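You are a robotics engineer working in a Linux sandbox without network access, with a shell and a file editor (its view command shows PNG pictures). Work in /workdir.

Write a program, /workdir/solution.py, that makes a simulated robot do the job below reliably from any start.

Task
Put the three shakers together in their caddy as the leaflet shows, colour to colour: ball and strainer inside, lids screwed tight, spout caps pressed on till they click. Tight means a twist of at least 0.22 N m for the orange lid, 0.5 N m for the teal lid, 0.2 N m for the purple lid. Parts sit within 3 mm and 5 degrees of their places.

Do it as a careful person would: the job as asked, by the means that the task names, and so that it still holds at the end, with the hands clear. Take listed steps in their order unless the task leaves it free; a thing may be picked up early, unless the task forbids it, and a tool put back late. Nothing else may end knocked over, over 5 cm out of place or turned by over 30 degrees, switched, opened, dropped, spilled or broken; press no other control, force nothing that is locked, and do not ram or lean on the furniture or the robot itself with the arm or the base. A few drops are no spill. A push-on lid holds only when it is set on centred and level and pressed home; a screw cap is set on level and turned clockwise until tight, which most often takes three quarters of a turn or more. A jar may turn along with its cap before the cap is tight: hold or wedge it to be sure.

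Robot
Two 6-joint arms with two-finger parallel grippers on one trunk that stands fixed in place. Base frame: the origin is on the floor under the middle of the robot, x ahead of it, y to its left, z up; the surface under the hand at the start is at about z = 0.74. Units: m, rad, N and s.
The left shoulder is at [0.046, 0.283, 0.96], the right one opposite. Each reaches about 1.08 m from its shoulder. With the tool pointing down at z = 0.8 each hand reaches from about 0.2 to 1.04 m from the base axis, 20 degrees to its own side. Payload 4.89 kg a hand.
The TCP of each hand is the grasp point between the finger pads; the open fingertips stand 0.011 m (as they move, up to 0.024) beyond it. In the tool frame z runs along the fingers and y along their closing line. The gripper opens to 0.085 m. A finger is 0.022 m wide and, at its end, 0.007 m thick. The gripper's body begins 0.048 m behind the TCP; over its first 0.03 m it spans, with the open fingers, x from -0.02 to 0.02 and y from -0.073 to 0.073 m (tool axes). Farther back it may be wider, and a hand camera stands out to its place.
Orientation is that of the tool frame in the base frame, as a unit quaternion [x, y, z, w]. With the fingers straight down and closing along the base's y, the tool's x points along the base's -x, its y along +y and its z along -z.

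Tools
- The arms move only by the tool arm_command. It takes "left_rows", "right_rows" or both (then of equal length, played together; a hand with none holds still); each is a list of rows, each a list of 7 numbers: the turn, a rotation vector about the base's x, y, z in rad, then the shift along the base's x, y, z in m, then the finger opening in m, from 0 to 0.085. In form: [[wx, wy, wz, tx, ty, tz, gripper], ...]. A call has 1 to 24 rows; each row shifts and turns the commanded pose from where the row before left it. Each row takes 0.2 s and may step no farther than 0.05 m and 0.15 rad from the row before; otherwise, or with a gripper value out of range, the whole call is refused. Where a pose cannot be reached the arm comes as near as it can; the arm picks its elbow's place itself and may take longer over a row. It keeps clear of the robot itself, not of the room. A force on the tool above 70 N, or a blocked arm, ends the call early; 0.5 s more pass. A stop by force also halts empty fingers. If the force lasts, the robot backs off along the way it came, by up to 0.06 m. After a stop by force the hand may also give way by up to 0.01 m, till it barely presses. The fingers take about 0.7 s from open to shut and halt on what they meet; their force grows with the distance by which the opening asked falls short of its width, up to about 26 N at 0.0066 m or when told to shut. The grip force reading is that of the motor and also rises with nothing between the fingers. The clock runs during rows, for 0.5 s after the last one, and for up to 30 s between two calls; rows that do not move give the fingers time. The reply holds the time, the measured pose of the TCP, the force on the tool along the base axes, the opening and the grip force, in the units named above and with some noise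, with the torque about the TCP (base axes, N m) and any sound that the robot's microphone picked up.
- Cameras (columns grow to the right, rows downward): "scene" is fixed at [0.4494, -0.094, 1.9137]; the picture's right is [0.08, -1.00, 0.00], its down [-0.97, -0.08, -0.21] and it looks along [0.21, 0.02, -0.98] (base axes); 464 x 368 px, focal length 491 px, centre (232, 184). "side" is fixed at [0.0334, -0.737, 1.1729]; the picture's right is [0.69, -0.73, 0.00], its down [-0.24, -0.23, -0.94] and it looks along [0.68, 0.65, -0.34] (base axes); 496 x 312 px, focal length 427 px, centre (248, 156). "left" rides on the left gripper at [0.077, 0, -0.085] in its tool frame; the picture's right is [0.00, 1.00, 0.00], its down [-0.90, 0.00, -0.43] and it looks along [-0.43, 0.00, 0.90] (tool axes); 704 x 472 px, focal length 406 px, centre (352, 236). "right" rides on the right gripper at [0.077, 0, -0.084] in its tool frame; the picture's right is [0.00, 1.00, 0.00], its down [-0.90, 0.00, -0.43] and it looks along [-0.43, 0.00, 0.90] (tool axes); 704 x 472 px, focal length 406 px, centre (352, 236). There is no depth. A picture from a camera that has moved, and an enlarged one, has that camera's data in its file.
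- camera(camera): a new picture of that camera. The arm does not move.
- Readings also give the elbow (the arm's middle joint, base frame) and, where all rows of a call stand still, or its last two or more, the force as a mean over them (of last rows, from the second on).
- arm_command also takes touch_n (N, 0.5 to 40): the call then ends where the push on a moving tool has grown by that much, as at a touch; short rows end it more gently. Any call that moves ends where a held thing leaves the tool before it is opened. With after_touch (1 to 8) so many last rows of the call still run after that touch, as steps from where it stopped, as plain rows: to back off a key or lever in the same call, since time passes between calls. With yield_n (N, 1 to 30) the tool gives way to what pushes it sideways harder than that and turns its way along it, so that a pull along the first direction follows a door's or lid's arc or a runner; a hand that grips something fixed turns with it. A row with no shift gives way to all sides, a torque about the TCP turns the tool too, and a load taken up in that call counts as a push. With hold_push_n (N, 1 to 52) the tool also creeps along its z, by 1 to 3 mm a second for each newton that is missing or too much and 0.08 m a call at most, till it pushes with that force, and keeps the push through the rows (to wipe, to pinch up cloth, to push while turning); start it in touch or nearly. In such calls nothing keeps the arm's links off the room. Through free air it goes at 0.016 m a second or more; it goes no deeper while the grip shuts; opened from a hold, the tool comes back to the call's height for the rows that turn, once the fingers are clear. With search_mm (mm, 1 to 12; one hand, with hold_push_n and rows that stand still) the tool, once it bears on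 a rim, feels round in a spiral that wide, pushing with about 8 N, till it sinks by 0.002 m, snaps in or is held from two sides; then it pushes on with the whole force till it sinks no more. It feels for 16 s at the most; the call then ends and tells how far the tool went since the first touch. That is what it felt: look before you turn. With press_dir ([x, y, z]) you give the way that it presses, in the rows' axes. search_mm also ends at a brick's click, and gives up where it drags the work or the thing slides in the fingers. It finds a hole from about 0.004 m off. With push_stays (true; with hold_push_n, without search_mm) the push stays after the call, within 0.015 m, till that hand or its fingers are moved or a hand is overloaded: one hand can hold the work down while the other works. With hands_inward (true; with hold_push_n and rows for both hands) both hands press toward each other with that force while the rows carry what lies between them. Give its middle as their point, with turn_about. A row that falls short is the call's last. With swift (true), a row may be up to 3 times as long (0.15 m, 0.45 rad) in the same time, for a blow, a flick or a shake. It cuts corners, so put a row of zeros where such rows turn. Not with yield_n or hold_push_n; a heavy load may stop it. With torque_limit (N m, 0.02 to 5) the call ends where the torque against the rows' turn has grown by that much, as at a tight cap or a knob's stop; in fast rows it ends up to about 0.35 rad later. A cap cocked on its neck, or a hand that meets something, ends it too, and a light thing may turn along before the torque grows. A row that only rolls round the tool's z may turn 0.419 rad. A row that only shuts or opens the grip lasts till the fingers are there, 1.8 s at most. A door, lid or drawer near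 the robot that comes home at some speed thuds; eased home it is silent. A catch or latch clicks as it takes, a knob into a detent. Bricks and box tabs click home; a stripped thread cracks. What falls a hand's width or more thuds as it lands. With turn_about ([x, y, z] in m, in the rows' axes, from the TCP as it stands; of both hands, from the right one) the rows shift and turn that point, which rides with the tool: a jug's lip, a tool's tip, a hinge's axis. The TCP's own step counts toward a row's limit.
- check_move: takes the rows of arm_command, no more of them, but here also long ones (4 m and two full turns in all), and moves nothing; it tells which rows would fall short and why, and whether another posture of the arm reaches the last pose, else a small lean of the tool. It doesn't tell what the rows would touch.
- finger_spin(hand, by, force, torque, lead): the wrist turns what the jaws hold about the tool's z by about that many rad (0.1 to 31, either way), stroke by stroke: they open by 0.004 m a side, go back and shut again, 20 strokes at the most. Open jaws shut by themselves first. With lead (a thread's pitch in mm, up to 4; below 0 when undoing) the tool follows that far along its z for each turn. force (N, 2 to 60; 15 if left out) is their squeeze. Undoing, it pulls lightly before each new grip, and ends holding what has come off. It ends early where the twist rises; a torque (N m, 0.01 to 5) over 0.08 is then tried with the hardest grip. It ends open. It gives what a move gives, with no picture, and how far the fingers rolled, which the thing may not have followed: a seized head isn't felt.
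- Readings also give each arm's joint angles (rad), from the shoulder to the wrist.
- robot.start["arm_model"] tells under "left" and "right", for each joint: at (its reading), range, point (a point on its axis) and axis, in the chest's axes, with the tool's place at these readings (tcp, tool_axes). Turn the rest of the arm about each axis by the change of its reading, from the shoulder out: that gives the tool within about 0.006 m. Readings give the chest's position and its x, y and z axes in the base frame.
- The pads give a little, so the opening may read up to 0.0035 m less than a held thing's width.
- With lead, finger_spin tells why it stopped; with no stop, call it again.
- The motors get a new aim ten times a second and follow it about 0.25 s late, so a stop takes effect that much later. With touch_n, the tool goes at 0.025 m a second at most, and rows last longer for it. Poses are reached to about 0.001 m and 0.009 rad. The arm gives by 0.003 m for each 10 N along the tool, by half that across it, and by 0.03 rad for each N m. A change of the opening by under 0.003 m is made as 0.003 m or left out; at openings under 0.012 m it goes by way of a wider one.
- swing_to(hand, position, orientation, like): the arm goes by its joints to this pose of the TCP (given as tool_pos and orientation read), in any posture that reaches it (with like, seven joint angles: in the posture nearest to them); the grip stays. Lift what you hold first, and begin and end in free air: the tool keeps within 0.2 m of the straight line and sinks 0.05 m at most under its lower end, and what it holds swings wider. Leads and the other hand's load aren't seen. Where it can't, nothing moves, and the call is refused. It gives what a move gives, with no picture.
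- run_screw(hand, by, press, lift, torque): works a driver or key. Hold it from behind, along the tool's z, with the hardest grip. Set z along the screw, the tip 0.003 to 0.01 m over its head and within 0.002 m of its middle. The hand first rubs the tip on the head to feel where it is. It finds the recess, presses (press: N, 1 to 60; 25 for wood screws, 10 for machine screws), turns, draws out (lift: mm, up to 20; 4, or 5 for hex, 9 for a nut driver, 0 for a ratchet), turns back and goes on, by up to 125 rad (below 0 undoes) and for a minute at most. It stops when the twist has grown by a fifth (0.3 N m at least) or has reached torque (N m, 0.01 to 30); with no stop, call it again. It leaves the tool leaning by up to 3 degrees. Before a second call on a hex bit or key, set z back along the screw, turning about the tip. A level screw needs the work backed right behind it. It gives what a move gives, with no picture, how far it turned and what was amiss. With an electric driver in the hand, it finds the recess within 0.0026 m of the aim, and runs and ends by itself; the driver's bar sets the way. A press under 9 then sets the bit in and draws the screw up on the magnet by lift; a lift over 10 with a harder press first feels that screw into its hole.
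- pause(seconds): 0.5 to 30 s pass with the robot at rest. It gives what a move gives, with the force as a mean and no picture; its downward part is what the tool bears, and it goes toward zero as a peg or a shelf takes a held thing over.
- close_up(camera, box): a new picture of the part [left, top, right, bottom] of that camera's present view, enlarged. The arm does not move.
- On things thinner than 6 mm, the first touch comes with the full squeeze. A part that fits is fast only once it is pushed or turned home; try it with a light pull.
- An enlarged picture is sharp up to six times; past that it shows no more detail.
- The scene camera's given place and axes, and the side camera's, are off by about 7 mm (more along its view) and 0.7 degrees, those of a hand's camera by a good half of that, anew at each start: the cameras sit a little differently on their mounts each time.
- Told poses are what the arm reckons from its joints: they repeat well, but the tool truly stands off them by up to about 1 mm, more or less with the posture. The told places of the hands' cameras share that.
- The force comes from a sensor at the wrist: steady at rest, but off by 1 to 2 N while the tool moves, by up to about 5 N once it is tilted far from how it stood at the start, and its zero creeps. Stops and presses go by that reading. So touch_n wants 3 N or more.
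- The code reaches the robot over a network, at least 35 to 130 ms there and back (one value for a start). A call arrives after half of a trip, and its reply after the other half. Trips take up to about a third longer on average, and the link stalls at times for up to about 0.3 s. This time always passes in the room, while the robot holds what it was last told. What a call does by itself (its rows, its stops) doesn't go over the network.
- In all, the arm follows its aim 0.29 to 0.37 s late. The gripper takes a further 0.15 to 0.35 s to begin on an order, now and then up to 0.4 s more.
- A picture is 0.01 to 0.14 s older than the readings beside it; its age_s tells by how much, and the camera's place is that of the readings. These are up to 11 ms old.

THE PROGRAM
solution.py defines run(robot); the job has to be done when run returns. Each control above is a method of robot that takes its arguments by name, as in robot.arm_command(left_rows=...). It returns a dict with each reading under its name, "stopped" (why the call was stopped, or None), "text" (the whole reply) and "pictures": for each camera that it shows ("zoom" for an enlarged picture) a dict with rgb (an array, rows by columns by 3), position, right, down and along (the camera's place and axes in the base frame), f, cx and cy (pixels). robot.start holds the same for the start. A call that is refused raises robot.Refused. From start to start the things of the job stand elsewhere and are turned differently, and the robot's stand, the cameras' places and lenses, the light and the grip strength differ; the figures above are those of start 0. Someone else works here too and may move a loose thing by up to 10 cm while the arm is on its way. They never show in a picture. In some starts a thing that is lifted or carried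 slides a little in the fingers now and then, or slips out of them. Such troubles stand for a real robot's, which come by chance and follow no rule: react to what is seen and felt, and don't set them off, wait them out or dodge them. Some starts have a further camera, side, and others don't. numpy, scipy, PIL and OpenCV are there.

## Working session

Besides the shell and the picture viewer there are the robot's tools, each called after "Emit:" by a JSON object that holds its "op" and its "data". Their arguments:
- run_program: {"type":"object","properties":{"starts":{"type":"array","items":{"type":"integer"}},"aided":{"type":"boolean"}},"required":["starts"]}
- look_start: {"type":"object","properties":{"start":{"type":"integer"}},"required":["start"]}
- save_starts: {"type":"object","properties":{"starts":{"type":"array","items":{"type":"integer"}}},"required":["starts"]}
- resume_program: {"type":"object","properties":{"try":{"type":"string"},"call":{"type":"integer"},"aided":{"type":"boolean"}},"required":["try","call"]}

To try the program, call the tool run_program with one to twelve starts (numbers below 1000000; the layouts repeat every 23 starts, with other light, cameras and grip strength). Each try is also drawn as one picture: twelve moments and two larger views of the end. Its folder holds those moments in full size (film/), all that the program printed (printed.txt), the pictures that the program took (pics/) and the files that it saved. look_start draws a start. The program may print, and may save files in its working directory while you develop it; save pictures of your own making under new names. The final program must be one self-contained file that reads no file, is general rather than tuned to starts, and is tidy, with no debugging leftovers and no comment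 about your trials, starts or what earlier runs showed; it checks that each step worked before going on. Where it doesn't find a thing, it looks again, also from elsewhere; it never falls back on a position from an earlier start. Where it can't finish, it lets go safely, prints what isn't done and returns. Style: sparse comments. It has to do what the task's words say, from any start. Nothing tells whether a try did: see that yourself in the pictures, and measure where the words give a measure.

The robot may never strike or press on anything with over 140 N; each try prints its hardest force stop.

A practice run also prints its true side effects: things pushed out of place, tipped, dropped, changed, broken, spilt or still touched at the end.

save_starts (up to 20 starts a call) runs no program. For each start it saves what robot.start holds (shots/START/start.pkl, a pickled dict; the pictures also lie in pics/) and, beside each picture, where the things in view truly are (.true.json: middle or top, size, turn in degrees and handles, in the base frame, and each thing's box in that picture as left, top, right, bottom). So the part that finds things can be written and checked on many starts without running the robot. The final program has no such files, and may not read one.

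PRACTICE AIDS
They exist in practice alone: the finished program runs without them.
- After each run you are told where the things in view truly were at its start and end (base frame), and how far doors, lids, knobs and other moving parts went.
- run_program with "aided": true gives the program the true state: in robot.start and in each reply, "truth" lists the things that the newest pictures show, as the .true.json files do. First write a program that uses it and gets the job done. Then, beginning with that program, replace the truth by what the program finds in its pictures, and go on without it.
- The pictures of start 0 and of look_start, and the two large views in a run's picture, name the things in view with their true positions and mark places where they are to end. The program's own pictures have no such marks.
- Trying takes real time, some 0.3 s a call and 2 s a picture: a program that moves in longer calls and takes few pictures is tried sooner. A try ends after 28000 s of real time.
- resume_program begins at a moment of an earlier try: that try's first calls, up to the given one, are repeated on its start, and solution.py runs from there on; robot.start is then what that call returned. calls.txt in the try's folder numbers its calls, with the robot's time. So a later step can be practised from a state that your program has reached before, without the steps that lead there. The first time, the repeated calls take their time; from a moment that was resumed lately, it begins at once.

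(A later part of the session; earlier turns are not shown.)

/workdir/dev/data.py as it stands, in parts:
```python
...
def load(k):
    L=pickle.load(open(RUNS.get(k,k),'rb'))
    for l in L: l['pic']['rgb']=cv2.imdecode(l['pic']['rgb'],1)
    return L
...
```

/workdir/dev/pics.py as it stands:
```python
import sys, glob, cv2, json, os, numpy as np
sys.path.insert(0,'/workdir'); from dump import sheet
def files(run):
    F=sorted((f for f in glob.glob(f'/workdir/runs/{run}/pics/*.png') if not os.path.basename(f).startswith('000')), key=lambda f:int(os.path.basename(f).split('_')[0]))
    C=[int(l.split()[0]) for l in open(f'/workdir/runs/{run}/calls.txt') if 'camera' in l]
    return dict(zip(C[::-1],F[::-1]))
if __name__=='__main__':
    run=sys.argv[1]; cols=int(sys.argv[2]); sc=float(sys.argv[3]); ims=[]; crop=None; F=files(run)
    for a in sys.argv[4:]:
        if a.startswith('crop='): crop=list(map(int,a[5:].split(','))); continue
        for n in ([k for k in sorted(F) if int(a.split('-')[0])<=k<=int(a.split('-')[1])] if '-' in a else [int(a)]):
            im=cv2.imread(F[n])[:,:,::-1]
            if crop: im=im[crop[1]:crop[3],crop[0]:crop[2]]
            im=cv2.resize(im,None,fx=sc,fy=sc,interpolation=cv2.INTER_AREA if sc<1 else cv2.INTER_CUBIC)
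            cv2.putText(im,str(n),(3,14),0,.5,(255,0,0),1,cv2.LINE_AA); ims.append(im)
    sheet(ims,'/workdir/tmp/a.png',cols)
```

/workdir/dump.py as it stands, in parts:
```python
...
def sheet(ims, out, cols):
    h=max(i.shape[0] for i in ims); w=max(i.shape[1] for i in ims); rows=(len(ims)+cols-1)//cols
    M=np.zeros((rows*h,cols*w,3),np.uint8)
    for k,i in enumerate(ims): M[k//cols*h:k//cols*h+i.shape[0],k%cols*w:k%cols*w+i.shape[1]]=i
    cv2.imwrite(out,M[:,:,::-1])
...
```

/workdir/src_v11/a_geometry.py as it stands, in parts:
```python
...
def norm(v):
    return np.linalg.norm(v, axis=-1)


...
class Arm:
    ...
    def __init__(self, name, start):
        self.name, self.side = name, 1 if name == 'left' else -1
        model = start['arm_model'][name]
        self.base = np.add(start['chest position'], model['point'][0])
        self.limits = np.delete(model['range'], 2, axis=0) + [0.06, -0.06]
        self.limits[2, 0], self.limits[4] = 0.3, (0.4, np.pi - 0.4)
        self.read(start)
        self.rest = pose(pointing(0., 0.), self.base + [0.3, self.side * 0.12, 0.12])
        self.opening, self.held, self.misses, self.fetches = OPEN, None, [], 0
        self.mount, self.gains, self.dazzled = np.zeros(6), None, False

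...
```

Emit:
{"op": "run_program", "data": {"starts": [600001,600002,600003,600004,600005,600006,600007,600008,600009,600010,600011,600012]}}

```text
start 600001: the program ran to its end; ended at 1092 s after 556 calls; force stops 0; side effects: none; picture: runs/043_start600001/film.png
truly, at the start (base frame, m): shaker caddy middle [0.745, -0.02, 0.766], turned -90.0 degrees; orange shaker cup middle [0.482, 0.203, 0.795], turned 119.0 degrees; mixing ball middle [0.835, -0.497, 0.755], turned 114.0 degrees; white strainer middle [0.637, -0.037, 0.759], turned 31.0 degrees; teal shaker cup middle [0.786, 0.51, 0.795], turned -52.0 degrees; mixing ball middle [0.817, -0.291, 0.763], turned -113.0 degrees; white strainer middle [0.632, 0.363, 0.759], turned 97.0 degrees; purple shaker cup middle [0.795, 0.199, 0.803], turned 39.0 degrees; mixing ball middle [0.608, -0.406, 0.755], turned -179.0 degrees; white strainer middle [0.631, 0.16, 0.759], turned 94.0 degrees; orange lid middle [0.878, -0.419, 0.77], turned -23.0 degrees; orange spout cap middle [0.7, -0.436, 0.757], turned -141.0 degrees; teal lid middle [0.92, -0.329, 0.767], turned -15.0 degrees; teal spout cap middle [0.576, -0.279, 0.749], turned 180.0 degrees; purple lid middle [0.605, -0.188, 0.767], turned 39.0 degrees; purple spout cap middle [0.827, -0.029, 0.757], turned -156.0 degrees
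truly, at the end (base frame, m): shaker caddy middle [0.745, -0.02, 0.766], turned -90.0 degrees; orange shaker cup middle [0.746, 0.075, 0.809], turned -28.0 degrees; mixing ball middle [0.747, -0.023, 0.773], turned -58.0 degrees; white strainer middle [0.746, 0.075, 0.867], turned -149.0 degrees; teal shaker cup middle [0.746, -0.02, 0.809], turned 133.0 degrees; mixing ball middle [0.744, -0.112, 0.773], turned 86.0 degrees; white strainer middle [0.745, -0.114, 0.867], turned -20.0 degrees; purple shaker cup middle [0.745, -0.114, 0.809], turned -62.0 degrees; mixing ball middle [0.749, 0.07, 0.773], turned 29.0 degrees; white strainer middle [0.746, -0.02, 0.867], turned -42.0 degrees; orange lid middle [0.746, 0.075, 0.874], turned 7.0 degrees; orange spout cap middle [0.746, 0.075, 0.893], turned -137.0 degrees; teal lid middle [0.746, -0.02, 0.875], turned -23.0 degrees; teal spout cap middle [0.746, -0.02, 0.893], turned 164.0 degrees; purple lid middle [0.745, -0.114, 0.874], turned 51.0 degrees; purple spout cap middle [0.745, -0.114, 0.893], turned 81.0 degrees
orange shaker: done, lid tight at 0.60 N m
teal shaker: done, lid tight at 0.90 N m
purple shaker: done, lid tight at 0.60 N m

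start 600002: the program ran to its end; ended at 1169 s after 601 calls; force stops 0; side effects: none; picture: runs/043_start600002/film.png
truly, at the start (base frame, m): shaker caddy middle [0.645, 0.03, 0.766], turned -90.0 degrees; orange shaker cup middle [0.437, 0.372, 0.766], turned 81.0 degrees; mixing ball middle [0.739, -0.368, 0.763], turned 68.0 degrees; white strainer middle [0.654, 0.302, 0.759], turned -113.0 degrees; teal shaker cup middle [0.544, 0.512, 0.795], turned 155.0 degrees; mixing ball middle [0.622, -0.427, 0.755], turned 36.0 degrees; white strainer middle [0.513, 0.198, 0.756], turned -67.0 degrees; purple shaker cup middle [0.491, 0.103, 0.795], turned 176.0 degrees; mixing ball middle [0.536, -0.153, 0.763], turned -94.0 degrees; white strainer middle [0.9, 0.34, 0.751], turned 167.0 degrees; orange lid middle [0.927, -0.314, 0.762], turned -90.0 degrees; orange spout cap middle [0.523, -0.409, 0.753], turned 160.0 degrees; teal lid middle [0.404, -0.134, 0.762], turned -174.0 degrees; teal spout cap middle [0.791, -0.329, 0.757], turned 2.0 degrees; purple lid middle [0.724, -0.22, 0.77], turned -136.0 degrees; purple spout cap middle [0.435, -0.258, 0.749], turned 158.0 degrees
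truly, at the end (base frame, m): shaker caddy middle [0.645, 0.029, 0.766], turned -90.0 degrees; orange shaker cup middle [0.647, 0.123, 0.809], turned -147.0 degrees; mixing ball middle [0.645, -0.065, 0.773], turned -89.0 degrees; white strainer middle [0.645, -0.067, 0.867], turned 108.0 degrees; teal shaker cup middle [0.645, 0.028, 0.809], turned 15.0 degrees; mixing ball middle [0.648, 0.124, 0.773], turned -48.0 degrees; white strainer middle [0.647, 0.123, 0.867], turned 176.0 degrees; purple shaker cup middle [0.645, -0.067, 0.809], turned 61.0 degrees; mixing ball middle [0.647, 0.022, 0.773], turned 147.0 degrees; white strainer middle [0.645, 0.028, 0.867], turned 75.0 degrees; orange lid middle [0.647, 0.123, 0.874], turned -65.0 degrees; orange spout cap middle [0.647, 0.123, 0.893], turned 98.0 degrees; teal lid middle [0.645, 0.028, 0.875], turned -135.0 degrees; purple lid middle [0.645, -0.067, 0.874], turned -132.0 degrees; purple spout cap middle [0.645, -0.067, 0.893], turned 131.0 degrees
orange shaker: done, lid tight at 0.62 N m
teal shaker: done, lid tight at 0.89 N m
purple shaker: done, lid tight at 0.59 N m

start 600003: the program ran to its end; ended at 1074 s after 561 calls; force stops 0; side effects: none; picture: runs/043_start600003/film.png
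truly, at the start (base frame, m): shaker caddy middle [0.584, -0.152, 0.766], turned -91.0 degrees; orange shaker cup middle [0.584, 0.24, 0.803], turned 74.0 degrees; mixing ball middle [0.518, -0.389, 0.763], turned -104.0 degrees; white strainer middle [0.525, 0.047, 0.759], turned -55.0 degrees; teal shaker cup middle [0.672, 0.253, 0.803], turned 156.0 degrees; mixing ball middle [0.709, -0.412, 0.763], turned -115.0 degrees; white strainer middle [0.42, -0.027, 0.751], turned -173.0 degrees; purple shaker cup middle [0.658, 0.088, 0.803], turned -53.0 degrees; mixing ball middle [0.63, -0.415, 0.763], turned 120.0 degrees; white strainer middle [0.512, 0.154, 0.759], turned 110.0 degrees; orange lid middle [0.657, -0.49, 0.77], turned -154.0 degrees; orange spout cap middle [0.664, -0.235, 0.757], turned 87.0 degrees; teal lid middle [0.766, -0.52, 0.762], turned -144.0 degrees; teal spout cap middle [0.676, -0.337, 0.757], turned -128.0 degrees; purple lid middle [0.493, -0.661, 0.762], turned -176.0 degrees; purple spout cap middle [0.538, -0.327, 0.757], turned -169.0 degrees
truly, at the end (base frame, m): shaker caddy middle [0.585, -0.152, 0.766], turned -91.0 degrees; orange shaker cup middle [0.587, -0.056, 0.809], turned -82.0 degrees; mixing ball middle [0.584, -0.24, 0.773], turned 113.0 degrees; white strainer middle [0.583, -0.246, 0.867], turned -156.0 degrees; teal shaker cup middle [0.585, -0.151, 0.809], turned 43.0 degrees; mixing ball middle [0.592, -0.051, 0.773], turned 103.0 degrees; white strainer middle [0.587, -0.055, 0.867], turned 92.0 degrees; purple shaker cup middle [0.583, -0.246, 0.809], turned -168.0 degrees; mixing ball middle [0.585, -0.15, 0.773], turned -11.0 degrees; white strainer middle [0.586, -0.15, 0.867], turned -14.0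 degrees; orange lid middle [0.587, -0.056, 0.874], turned -112.0 degrees; orange spout cap middle [0.587, -0.056, 0.893], turned -52.0 degrees; teal lid middle [0.585, -0.151, 0.875], turned -131.0 degrees; teal spout cap middle [0.585, -0.151, 0.893], turned -134.0 degrees; purple lid middle [0.583, -0.246, 0.874], turned -117.0 degrees; purple spout cap middle [0.583, -0.246, 0.893], turned 174.0 degrees
what looked like a white strainer is none
orange shaker: done, lid tight at 0.64 N m
teal shaker: done, lid tight at 0.89 N m
purple shaker: done, lid tight at 0.63 N m

start 600004: the program ran to its end; ended at 1040 s after 545 calls; force stops 0; side effects: none; picture: runs/043_start600004/film.png
truly, at the start (base frame, m): shaker caddy middle [0.645, -0.07, 0.766], turned -90.0 degrees; orange shaker cup middle [0.865, 0.284, 0.795], turned -67.0 degrees; mixing ball middle [0.568, -0.421, 0.763], turned -4.0 degrees; white strainer middle [0.476, 0.102, 0.751], turned -115.0 degrees; teal shaker cup middle [0.707, 0.333, 0.803], turned -104.0 degrees; mixing ball middle [0.596, -0.534, 0.755], turned -18.0 degrees; white strainer middle [0.544, -0.024, 0.759], turned -38.0 degrees; purple shaker cup middle [0.746, 0.062, 0.803], turned -76.0 degrees; mixing ball middle [0.509, -0.423, 0.755], turned 96.0 degrees; white strainer middle [0.581, 0.355, 0.759], turned -132.0 degrees; orange lid middle [0.734, -0.499, 0.77], turned 28.0 degrees; orange spout cap middle [0.597, -0.474, 0.757], turned -14.0 degrees; teal lid middle [0.748, -0.267, 0.77], turned 96.0 degrees; teal spout cap middle [0.543, -0.49, 0.757], turned 116.0 degrees; purple lid middle [0.758, -0.362, 0.77], turned 81.0 degrees; purple spout cap middle [0.54, -0.118, 0.757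], turned -62.0 degrees
truly, at the end (base frame, m): shaker caddy middle [0.646, -0.07, 0.766], turned -90.0 degrees; orange shaker cup middle [0.647, 0.024, 0.809], turned 124.0 degrees; mixing ball middle [0.648, -0.076, 0.773], turned -122.0 degrees; white strainer middle [0.647, -0.165, 0.867], turned 138.0 degrees; teal shaker cup middle [0.645, -0.071, 0.809], turned 105.0 degrees; mixing ball middle [0.646, -0.169, 0.773], turned -131.0 degrees; white strainer middle [0.647, 0.024, 0.867], turned -145.0 degrees; purple shaker cup middle [0.647, -0.165, 0.809], turned 166.0 degrees; mixing ball middle [0.645, 0.018, 0.773], turned -52.0 degrees; white strainer middle [0.645, -0.072, 0.867], turned 110.0 degrees; orange lid middle [0.647, 0.024, 0.874], turned 70.0 degrees; orange spout cap middle [0.647, 0.024, 0.893], turned -7.0 degrees; teal lid middle [0.645, -0.071, 0.875], turned 118.0 degrees; teal spout cap middle [0.645, -0.071, 0.893], turned 122.0 degrees; purple lid middle [0.647, -0.165, 0.874], turned 111.0 degrees; purple spout cap middle [0.647, -0.165, 0.893], turned -96.0 degrees
orange shaker: done, lid tight at 0.80 N m
teal shaker: done, lid tight at 0.90 N m
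purple shaker: done, lid tight at 0.74 N m

start 600005: the program ran to its end; ended at 1105 s after 552 calls; force stops 0; side effects: none; picture: runs/043_start600005/film.png
truly, at the start (base frame, m): shaker caddy middle [0.595, -0.07, 0.766], turned -90.0 degrees; orange shaker cup middle [0.637, 0.304, 0.803], turned -15.0 degrees; mixing ball middle [0.676, -0.032, 0.763], turned 133.0 degrees; white strainer middle [0.529, 0.115, 0.759], turned -166.0 degrees; teal shaker cup middle [0.523, 0.436, 0.795], turned 137.0 degrees; mixing ball middle [0.585, -0.451, 0.767], turned -57.0 degrees; white strainer middle [0.477, -0.049, 0.759], turned -126.0 degrees; purple shaker cup middle [0.66, 0.118, 0.803], turned 104.0 degrees; mixing ball middle [0.541, -0.248, 0.763], turned 91.0 degrees; white strainer middle [0.529, 0.31, 0.759], turned 14.0 degrees; orange lid middle [0.734, -0.525, 0.767], turned -171.0 degrees; orange spout cap middle [0.755, -0.394, 0.753], turned -44.0 degrees; teal lid middle [0.688, -0.275, 0.77], turned -90.0 degrees; teal spout cap middle [0.55, -0.355, 0.757], turned 12.0 degrees; purple lid middle [0.397, -0.261, 0.762], turned 88.0 degrees; purple spout cap middle [0.601, -0.241, 0.757], turned 96.0 degrees
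truly, at the end (base frame, m): shaker caddy middle [0.596, -0.07, 0.766], turned -90.0 degrees; orange shaker cup middle [0.597, 0.025, 0.809], turned 173.0 degrees; mixing ball middle [0.599, -0.159, 0.773], turned 11.0 degrees; white strainer middle [0.597, -0.07, 0.867], turned 108.0 degrees; teal shaker cup middle [0.597, -0.07, 0.809], turned 11.0 degrees; mixing ball middle [0.596, -0.066, 0.773], turned -172.0 degrees; white strainer middle [0.597, 0.025, 0.867], turned 137.0 degrees; purple shaker cup middle [0.596, -0.165, 0.809], turned -51.0 degrees; mixing ball middle [0.599, 0.026, 0.773], turned -73.0 degrees; white strainer middle [0.596, -0.164, 0.867], turned -120.0 degrees; orange lid middle [0.597, 0.025, 0.874], turned -90.0 degrees; orange spout cap middle [0.597, 0.025, 0.893], turned -46.0 degrees; teal lid middle [0.597, -0.07, 0.875], turned -40.0 degrees; teal spout cap middle [0.597, -0.07, 0.893], turned 3.0 degrees; purple lid middle [0.596, -0.165, 0.874], turned 66.0 degrees; purple spout cap middle [0.596, -0.165, 0.893], turned 64.0 degrees
the orange lid has moved
orange shaker: done, lid tight at 0.61 N m
teal shaker: done, lid tight at 0.90 N m
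purple shaker: done, lid tight at 0.66 N m

start 600006: the program ran to its end; ended at 1072 s after 565 calls; force stops 0; side effects: none; picture: runs/043_start600006/film.png
truly, at the start (base frame, m): shaker caddy middle [0.695, 0.03, 0.766], turned -90.0 degrees; orange shaker cup middle [0.496, 0.122, 0.766], turned 89.0 degrees; mixing ball middle [0.55, -0.139, 0.755], turned 172.0 degrees; white strainer middle [0.486, 0.208, 0.751], turned 21.0 degrees; teal shaker cup middle [0.789, 0.445, 0.803], turned -90.0 degrees; mixing ball middle [0.728, -0.119, 0.763], turned -17.0 degrees; white strainer middle [0.648, 0.25, 0.759], turned -23.0 degrees; purple shaker cup middle [0.712, 0.444, 0.803], turned 13.0 degrees; mixing ball middle [0.839, -0.331, 0.763], turned -99.0 degrees; white strainer middle [0.752, 0.359, 0.759], turned -74.0 degrees; orange lid middle [0.673, -0.415, 0.768], turned 75.0 degrees; orange spout cap middle [0.838, -0.437, 0.749], turned 153.0 degrees; teal lid middle [0.788, -0.175, 0.77], turned -90.0 degrees; teal spout cap middle [0.565, -0.309, 0.753], turned -163.0 degrees; purple lid middle [0.764, -0.322, 0.77], turned -178.0 degrees; purple spout cap middle [0.564, -0.354, 0.753], turned -61.0 degrees
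truly, at the end (base frame, m): shaker caddy middle [0.696, 0.03, 0.766], turned -90.0 degrees; orange shaker cup middle [0.695, 0.125, 0.809], turned 137.0 degrees; mixing ball middle [0.696, 0.119, 0.773], turned 3.0 degrees; white strainer middle [0.695, -0.064, 0.867], turned -92.0 degrees; teal shaker cup middle [0.696, 0.029, 0.809], turned 75.0 degrees; mixing ball middle [0.7, -0.061, 0.773], turned 107.0 degrees; white strainer middle [0.695, 0.125, 0.867], turned -154.0 degrees; purple shaker cup middle [0.695, -0.064, 0.809], turned -127.0 degrees; mixing ball middle [0.7, 0.026, 0.773], turned 85.0 degrees; white strainer middle [0.695, 0.03, 0.867], turned 135.0 degrees; orange lid middle [0.695, 0.125, 0.874], turned 104.0 degrees; orange spout cap middle [0.695, 0.125, 0.893], turned 151.0 degrees; teal lid middle [0.696, 0.029, 0.875], turned -110.0 degrees; teal spout cap middle [0.696, 0.029, 0.893], turned -157.0 degrees; purple lid middle [0.695, -0.064, 0.874], turned -144.0 degrees; purple spout cap middle [0.695, -0.064, 0.893], turned -121.0 degrees
orange shaker: done, lid tight at 0.77 N m
teal shaker: done, lid tight at 0.88 N m
purple shaker: done, lid tight at 0.80 N m

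start 600007: the program ran to its end; ended at 1372 s after 683 calls; force stops 0; side effects: none; picture: runs/043_start600007/film.png
truly, at the start (base frame, m): shaker caddy middle [0.595, -0.02, 0.766], turned -90.0 degrees; orange shaker cup middle [0.771, 0.238, 0.799], turned 9.0 degrees; mixing ball middle [0.622, -0.205, 0.763], turned -173.0 degrees; white strainer middle [0.614, 0.415, 0.758], turned -55.0 degrees; teal shaker cup middle [0.841, 0.259, 0.795], turned -65.0 degrees; mixing ball middle [0.511, -0.163, 0.763], turned -62.0 degrees; white strainer middle [0.466, 0.224, 0.757], turned 90.0 degrees; purple shaker cup middle [0.693, 0.072, 0.803], turned 83.0 degrees; mixing ball middle [0.613, -0.468, 0.755], turned -66.0 degrees; white strainer middle [0.652, 0.234, 0.759], turned -96.0 degrees; orange lid middle [0.677, -0.339, 0.77], turned -141.0 degrees; orange spout cap middle [0.43, -0.198, 0.749], turned -142.0 degrees; teal lid middle [0.804, -0.48, 0.762], turned -65.0 degrees; teal spout cap middle [0.532, -0.468, 0.753], turned 174.0 degrees; purple lid middle [0.882, -0.359, 0.762], turned 84.0 degrees; purple spout cap middle [0.754, -0.301, 0.754], turned -97.0 degrees
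truly, at the end (base frame, m): shaker caddy middle [0.596, -0.02, 0.766], turned -90.0 degrees; orange shaker cup middle [0.596, 0.076, 0.809], turned -80.0 degrees; mixing ball middle [0.601, -0.114, 0.773], turned 35.0 degrees; white strainer middle [0.596, 0.075, 0.867], turned -148.0 degrees; teal shaker cup middle [0.596, -0.018, 0.809], turned -176.0 degrees; mixing ball middle [0.596, -0.016, 0.773], turned 141.0 degrees; white strainer middle [0.596, -0.019, 0.867], turned 26.0 degrees; purple shaker cup middle [0.595, -0.114, 0.809], turned 19.0 degrees; mixing ball middle [0.602, 0.079, 0.773], turned -74.0 degrees; white strainer middle [0.595, -0.113, 0.867], turned -168.0 degrees; orange lid middle [0.596, 0.076, 0.874], turned -60.0 degrees; orange spout cap middle [0.596, 0.076, 0.893], turned -176.0 degrees; teal lid middle [0.596, -0.018, 0.875], turned 9.0 degrees; teal spout cap middle [0.596, -0.018, 0.893], turned 170.0 degrees; purple lid middle [0.595, -0.114, 0.874], turned 144.0 degrees; purple spout cap middle [0.595, -0.114, 0.893], turned -115.0 degrees
the left arm stopped in row 5 (left hand): the held thing left the tool; the commanded pose is now the measured one
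orange shaker: done, lid tight at 0.71 N m
teal shaker: done, lid tight at 0.89 N m
purple shaker: done, lid tight at 0.68 N m

start 600008: the program ran to its end; ended at 1008 s after 552 calls; force stops 0; side effects: none; picture: runs/043_start600008/film.png
truly, at the start (base frame, m): shaker caddy middle [0.582, -0.126, 0.766], turned -90.0 degrees; orange shaker cup middle [0.516, 0.385, 0.795], turned 22.0 degrees; mixing ball middle [0.769, -0.561, 0.755], turned -134.0 degrees; white strainer middle [0.872, 0.159, 0.751], turned 46.0 degrees; teal shaker cup middle [0.499, 0.061, 0.803], turned 93.0 degrees; mixing ball middle [0.543, -0.616, 0.755], turned -105.0 degrees; white strainer middle [0.466, 0.303, 0.759], turned 84.0 degrees; purple shaker cup middle [0.558, 0.162, 0.803], turned -112.0 degrees; mixing ball middle [0.659, -0.211, 0.763], turned 147.0 degrees; white strainer middle [0.451, 0.136, 0.757], turned 84.0 degrees; orange lid middle [0.608, -0.638, 0.762], turned -12.0 degrees; orange spout cap middle [0.524, -0.39, 0.757], turned -63.0 degrees; teal lid middle [0.67, -0.408, 0.77], turned -54.0 degrees; teal spout cap middle [0.477, -0.437, 0.757], turned 172.0 degrees; purple lid middle [0.488, -0.309, 0.77], turned 3.0 degrees; purple spout cap middle [0.463, -0.184, 0.757], turned 133.0 degrees
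truly, at the end (base frame, m): shaker caddy middle [0.584, -0.126, 0.766], turned -90.0 degrees; orange shaker cup middle [0.585, -0.032, 0.809], turned -147.0 degrees; mixing ball middle [0.583, -0.036, 0.773], turned 88.0 degrees; white strainer middle [0.583, -0.125, 0.867], turned -83.0 degrees; teal shaker cup middle [0.584, -0.125, 0.809], turned -45.0 degrees; mixing ball middle [0.586, -0.126, 0.773], turned 124.0 degrees; white strainer middle [0.583, -0.222, 0.867], turned -46.0 degrees; purple shaker cup middle [0.584, -0.222, 0.809], turned 128.0 degrees; mixing ball middle [0.583, -0.228, 0.773], turned -51.0 degrees; white strainer middle [0.584, -0.032, 0.867], turned -79.0 degrees; orange lid middle [0.585, -0.032, 0.874], turned 42.0 degrees; orange spout cap middle [0.585, -0.032, 0.893], turned -68.0 degrees; teal lid middle [0.584, -0.125, 0.875], turned -49.0 degrees; teal spout cap middle [0.584, -0.125, 0.893], turned 172.0 degrees; purple lid middle [0.584, -0.222, 0.874], turned 24.0 degrees; purple spout cap middle [0.584, -0.222, 0.893], turned 105.0 degrees
the white strainer has moved
orange shaker: done, lid tight at 0.80 N m
teal shaker: done, lid tight at 0.88 N m
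purple shaker: done, lid tight at 0.68 N m

start 600009: the program ran to its end; ended at 1042 s after 539 calls; force stops 0; side effects: none; picture: runs/043_start600009/film.png
truly, at the start (base frame, m): shaker caddy middle [0.638, -0.121, 0.766], turned -89.0 degrees; orange shaker cup middle [0.546, -0.115, 0.803], turned 148.0 degrees; mixing ball middle [0.578, -0.43, 0.763], turned 39.0 degrees; white strainer middle [0.502, 0.211, 0.756], turned -98.0 degrees; teal shaker cup middle [0.823, 0.242, 0.795], turned 159.0 degrees; mixing ball middle [0.79, -0.404, 0.763], turned 23.0 degrees; white strainer middle [0.441, -0.004, 0.751], turned -1.0 degrees; purple shaker cup middle [0.668, 0.104, 0.803], turned 27.0 degrees; mixing ball middle [0.537, -0.274, 0.763], turned -70.0 degrees; white strainer middle [0.708, 0.289, 0.759], turned -170.0 degrees; orange lid middle [0.506, -0.435, 0.768], turned -92.0 degrees; orange spout cap middle [0.894, -0.529, 0.749], turned -172.0 degrees; teal lid middle [0.738, -0.309, 0.77], turned 116.0 degrees; teal spout cap middle [0.724, -0.417, 0.757], turned 17.0 degrees; purple lid middle [0.58, -0.627, 0.762], turned 73.0 degrees; purple spout cap middle [0.722, -0.147, 0.757], turned -142.0 degrees
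truly, at the end (base frame, m): shaker caddy middle [0.639, -0.121, 0.766], turned -90.0 degrees; orange shaker cup middle [0.639, -0.026, 0.809], turned 52.0 degrees; mixing ball middle [0.638, -0.21, 0.773], turned -103.0 degrees; white strainer middle [0.639, -0.027, 0.867], turned 143.0 degrees; teal shaker cup middle [0.639, -0.12, 0.809], turned -14.0 degrees; mixing ball middle [0.64, -0.02, 0.773], turned -123.0 degrees; white strainer middle [0.639, -0.121, 0.867], turned -107.0 degrees; purple shaker cup middle [0.639, -0.216, 0.809], turned -93.0 degrees; mixing ball middle [0.641, -0.115, 0.773], turned 127.0 degrees; white strainer middle [0.639, -0.215, 0.867], turned 53.0 degrees; orange lid middle [0.639, -0.026, 0.874], turned -60.0 degrees; orange spout cap middle [0.639, -0.026, 0.893], turned -166.0 degrees; teal lid middle [0.639, -0.12, 0.875], turned 145.0 degrees; teal spout cap middle [0.639, -0.12, 0.893], turned 14.0 degrees; purple lid middle [0.639, -0.216, 0.874], turned 126.0 degrees; purple spout cap middle [0.639, -0.216, 0.893], turned 150.0 degrees
orange shaker: done, lid tight at 0.85 N m
teal shaker: done, lid tight at 0.88 N m
purple shaker: done, lid tight at 0.70 N m

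start 600010: the program ran to its end; ended at 1150 s after 594 calls; force stops 0; side effects: none; picture: runs/043_start600010/film.png
truly, at the start (base frame, m): shaker caddy middle [0.595, 0.03, 0.766], turned -90.0 degrees; orange shaker cup middle [0.508, 0.536, 0.795], turned 48.0 degrees; mixing ball middle [0.44, -0.15, 0.755], turned -44.0 degrees; white strainer middle [0.863, 0.396, 0.751], turned 28.0 degrees; teal shaker cup middle [0.813, 0.511, 0.795], turned -56.0 degrees; mixing ball middle [0.495, 0.06, 0.763], turned -160.0 degrees; white strainer middle [0.598, 0.257, 0.759], turned 150.0 degrees; purple shaker cup middle [0.84, 0.292, 0.766], turned -86.0 degrees; mixing ball middle [0.741, -0.098, 0.763], turned 129.0 degrees; white strainer middle [0.506, 0.251, 0.759], turned 175.0 degrees; orange lid middle [0.683, -0.412, 0.768], turned 26.0 degrees; orange spout cap middle [0.572, -0.451, 0.749], turned -65.0 degrees; teal lid middle [0.722, -0.264, 0.77], turned 110.0 degrees; teal spout cap middle [0.714, -0.04, 0.757], turned 117.0 degrees; purple lid middle [0.451, -0.074, 0.767], turned 92.0 degrees; purple spout cap middle [0.647, -0.321, 0.757], turned 94.0 degrees
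truly, at the end (base frame, m): shaker caddy middle [0.595, 0.03, 0.766], turned -90.0 degrees; orange shaker cup middle [0.596, 0.125, 0.809], turned -110.0 degrees; mixing ball middle [0.596, 0.119, 0.773], turned 125.0 degrees; teal shaker cup middle [0.597, 0.031, 0.809], turned 121.0 degrees; mixing ball middle [0.599, -0.065, 0.773], turned 97.0 degrees; white strainer middle [0.596, 0.124, 0.867], turned 22.0 degrees; purple shaker cup middle [0.597, -0.064, 0.809], turned 28.0 degrees; mixing ball middle [0.597, 0.024, 0.773], turned -28.0 degrees; white strainer middle [0.596, 0.03, 0.867], turned 44.0 degrees; orange lid middle [0.596, 0.125, 0.874], turned 29.0 degrees; orange spout cap middle [0.596, 0.125, 0.893], turned -64.0 degrees; teal lid middle [0.597, 0.031, 0.875], turned 136.0 degrees; teal spout cap middle [0.597, 0.031, 0.893], turned 71.0 degrees; purple lid middle [0.597, -0.064, 0.874], turned 92.0 degrees; purple spout cap middle [0.597, -0.064, 0.893], turned 79.0 degrees
the fingers missed the purple cap
orange shaker: done, lid tight at 0.60 N m
teal shaker: done, lid tight at 0.93 N m
purple shaker: done, lid tight at 0.72 N m

start 600011: the program ran to its end; ended at 1076 s after 560 calls; force stops 0; side effects: none; picture: runs/043_start600011/film.png
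truly, at the start (base frame, m): shaker caddy middle [0.595, -0.17, 0.766], turned -90.0 degrees; orange shaker cup middle [0.391, -0.029, 0.766], turned 89.0 degrees; mixing ball middle [0.611, -0.489, 0.767], turned -179.0 degrees; white strainer middle [0.677, 0.137, 0.759], turned 41.0 degrees; teal shaker cup middle [0.595, 0.022, 0.803], turned 132.0 degrees; mixing ball middle [0.48, -0.201, 0.763], turned 105.0 degrees; white strainer middle [0.676, 0.266, 0.758], turned 79.0 degrees; purple shaker cup middle [0.688, -0.018, 0.803], turned 88.0 degrees; mixing ball middle [0.755, -0.613, 0.755], turned 64.0 degrees; white strainer middle [0.492, 0.133, 0.759], turned 102.0 degrees; orange lid middle [0.46, -0.374, 0.768], turned 6.0 degrees; orange spout cap middle [0.466, -0.598, 0.753], turned 75.0 degrees; teal lid middle [0.456, -0.461, 0.767], turned -80.0 degrees; teal spout cap middle [0.666, -0.257, 0.757], turned 21.0 degrees; purple lid middle [0.644, -0.625, 0.767], turned 141.0 degrees; purple spout cap middle [0.51, -0.648, 0.749], turned -176.0 degrees
truly, at the end (base frame, m): shaker caddy middle [0.596, -0.171, 0.766], turned -90.0 degrees; orange shaker cup middle [0.598, -0.075, 0.809], turned 0.0 degrees; mixing ball middle [0.598, -0.273, 0.773], turned 34.0 degrees; white strainer middle [0.596, -0.171, 0.867], turned -90.0 degrees; teal shaker cup middle [0.596, -0.171, 0.809], turned 14.0 degrees; mixing ball middle [0.599, -0.075, 0.773], turned -72.0 degrees; white strainer middle [0.598, -0.075, 0.867], turned -48.0 degrees; purple shaker cup middle [0.597, -0.266, 0.809], turned 3.0 degrees; mixing ball middle [0.6, -0.176, 0.773], turned -73.0 degrees; white strainer middle [0.597, -0.266, 0.867], turned -3.0 degrees; orange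 lid middle [0.598, -0.075, 0.874], turned 1.0 degrees; orange spout cap middle [0.598, -0.075, 0.893], turned 52.0 degrees; teal lid middle [0.596, -0.171, 0.875], turned -70.0 degrees; teal spout cap middle [0.596, -0.171, 0.893], turned -118.0 degrees; purple lid middle [0.597, -0.266, 0.874], turned -168.0 degrees; purple spout cap middle [0.597, -0.266, 0.893], turned -147.0 degrees
orange shaker: done, lid tight at 0.63 N m
teal shaker: done, lid tight at 0.88 N m
purple shaker: done, lid tight at 0.58 N m

start 600012: the program ran to its end; ended at 1095 s after 563 calls; force stops 0; side effects: none; picture: runs/043_start600012/film.png
truly, at the start (base frame, m): shaker caddy middle [0.695, -0.02, 0.766], turned -90.0 degrees; orange shaker cup middle [0.734, 0.261, 0.803], turned 83.0 degrees; mixing ball middle [0.6, -0.396, 0.763], turned -45.0 degrees; white strainer middle [0.568, 0.08, 0.757], turned 24.0 degrees; teal shaker cup middle [0.788, 0.344, 0.803], turned 93.0 degrees; mixing ball middle [0.616, -0.174, 0.763], turned 104.0 degrees; white strainer middle [0.664, 0.355, 0.759], turned -142.0 degrees; purple shaker cup middle [0.738, 0.493, 0.795], turned 176.0 degrees; mixing ball middle [0.806, -0.119, 0.763], turned 52.0 degrees; white strainer middle [0.576, 0.155, 0.759], turned 178.0 degrees; orange lid middle [0.826, -0.454, 0.768], turned -127.0 degrees; orange spout cap middle [0.61, -0.106, 0.757], turned 69.0 degrees; teal lid middle [0.788, -0.225, 0.77], turned -90.0 degrees; teal spout cap middle [0.556, -0.227, 0.753], turned 81.0 degrees; purple lid middle [0.68, -0.528, 0.762], turned -72.0 degrees; purple spout cap middle [0.448, -0.187, 0.749], turned 53.0 degrees
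truly, at the end (base frame, m): shaker caddy middle [0.695, -0.02, 0.766], turned -90.0 degrees; orange shaker cup middle [0.696, 0.075, 0.809], turned -63.0 degrees; mixing ball middle [0.699, 0.081, 0.773], turned 167.0 degrees; white strainer middle [0.696, 0.076, 0.867], turned -96.0 degrees; teal shaker cup middle [0.696, -0.019, 0.809], turned -83.0 degrees; mixing ball middle [0.699, -0.119, 0.773], turned -40.0 degrees; white strainer middle [0.696, -0.114, 0.867], turned 79.0 degrees; purple shaker cup middle [0.696, -0.114, 0.809], turned 23.0 degrees; mixing ball middle [0.698, -0.017, 0.773], turned -143.0 degrees; white strainer middle [0.695, -0.019, 0.867], turned 56.0 degrees; orange lid middle [0.696, 0.075, 0.874], turned -87.0 degrees; orange spout cap middle [0.696, 0.075, 0.893], turned 34.0 degrees; teal lid middle [0.696, -0.019, 0.875], turned -67.0 degrees; teal spout cap middle [0.696, -0.019, 0.893], turned -154.0 degrees; purple lid middle [0.696, -0.114, 0.874], turned -24.0 degrees; purple spout cap middle [0.696, -0.114, 0.893], turned 23.0 degrees
orange shaker: done, lid tight at 0.71 N m
teal shaker: done, lid tight at 0.90 N m
purple shaker: done, lid tight at 0.60 N m
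```

View /workdir/runs/043_start600002/film.png

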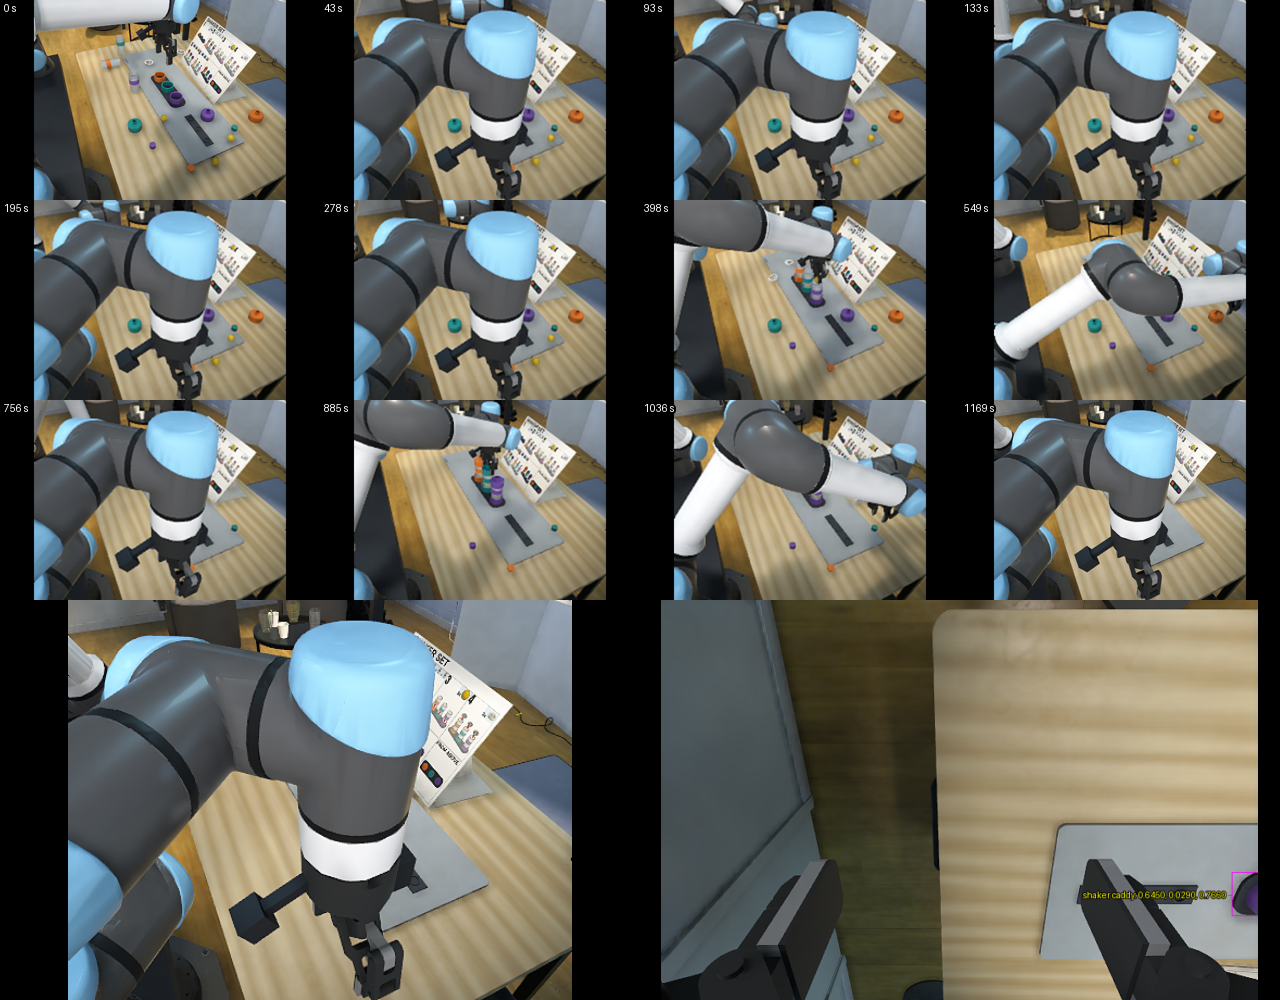

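```bash
cd /workdir; export OMP_NUM_THREADS=1; python - <<'E'
import sys; sys.path.insert(0,'dev')
from pics import *
F=files('043_start600002'); N=sorted(F); ims=[cv2.resize(cv2.imread(F[N[k]])[:,:,::-1],None,fx=.6,fy=.6) for k in (-1,)]
G=files('043_start600010'); 
# pictures of 600010 that look at the purple cup from the confirm distance
sel=[]
for n in sorted(G):
    d=json.load(open(G[n][:-3]+'json')); p=np.array(d['position']); a=np.array(d['along']); t=np.array([.596,-.064,.867])-p
    if np.linalg.norm(np.cross(t,a))<.008 and abs(t@a-.21)<.02: sel.append(n)
print(sel)
for n in sel[:2]:
    im=cv2.resize(cv2.imread(G[n])[:,:,::-1],None,fx=.6,fy=.6); cv2.putText(im,'600010 '+str(n),(3,14),0,.5,(255,0,0),1,cv2.LINE_AA); ims.append(im)
sheet(ims,'tmp/a.png',3)
E
```

```text
[215, 296, 441]
```

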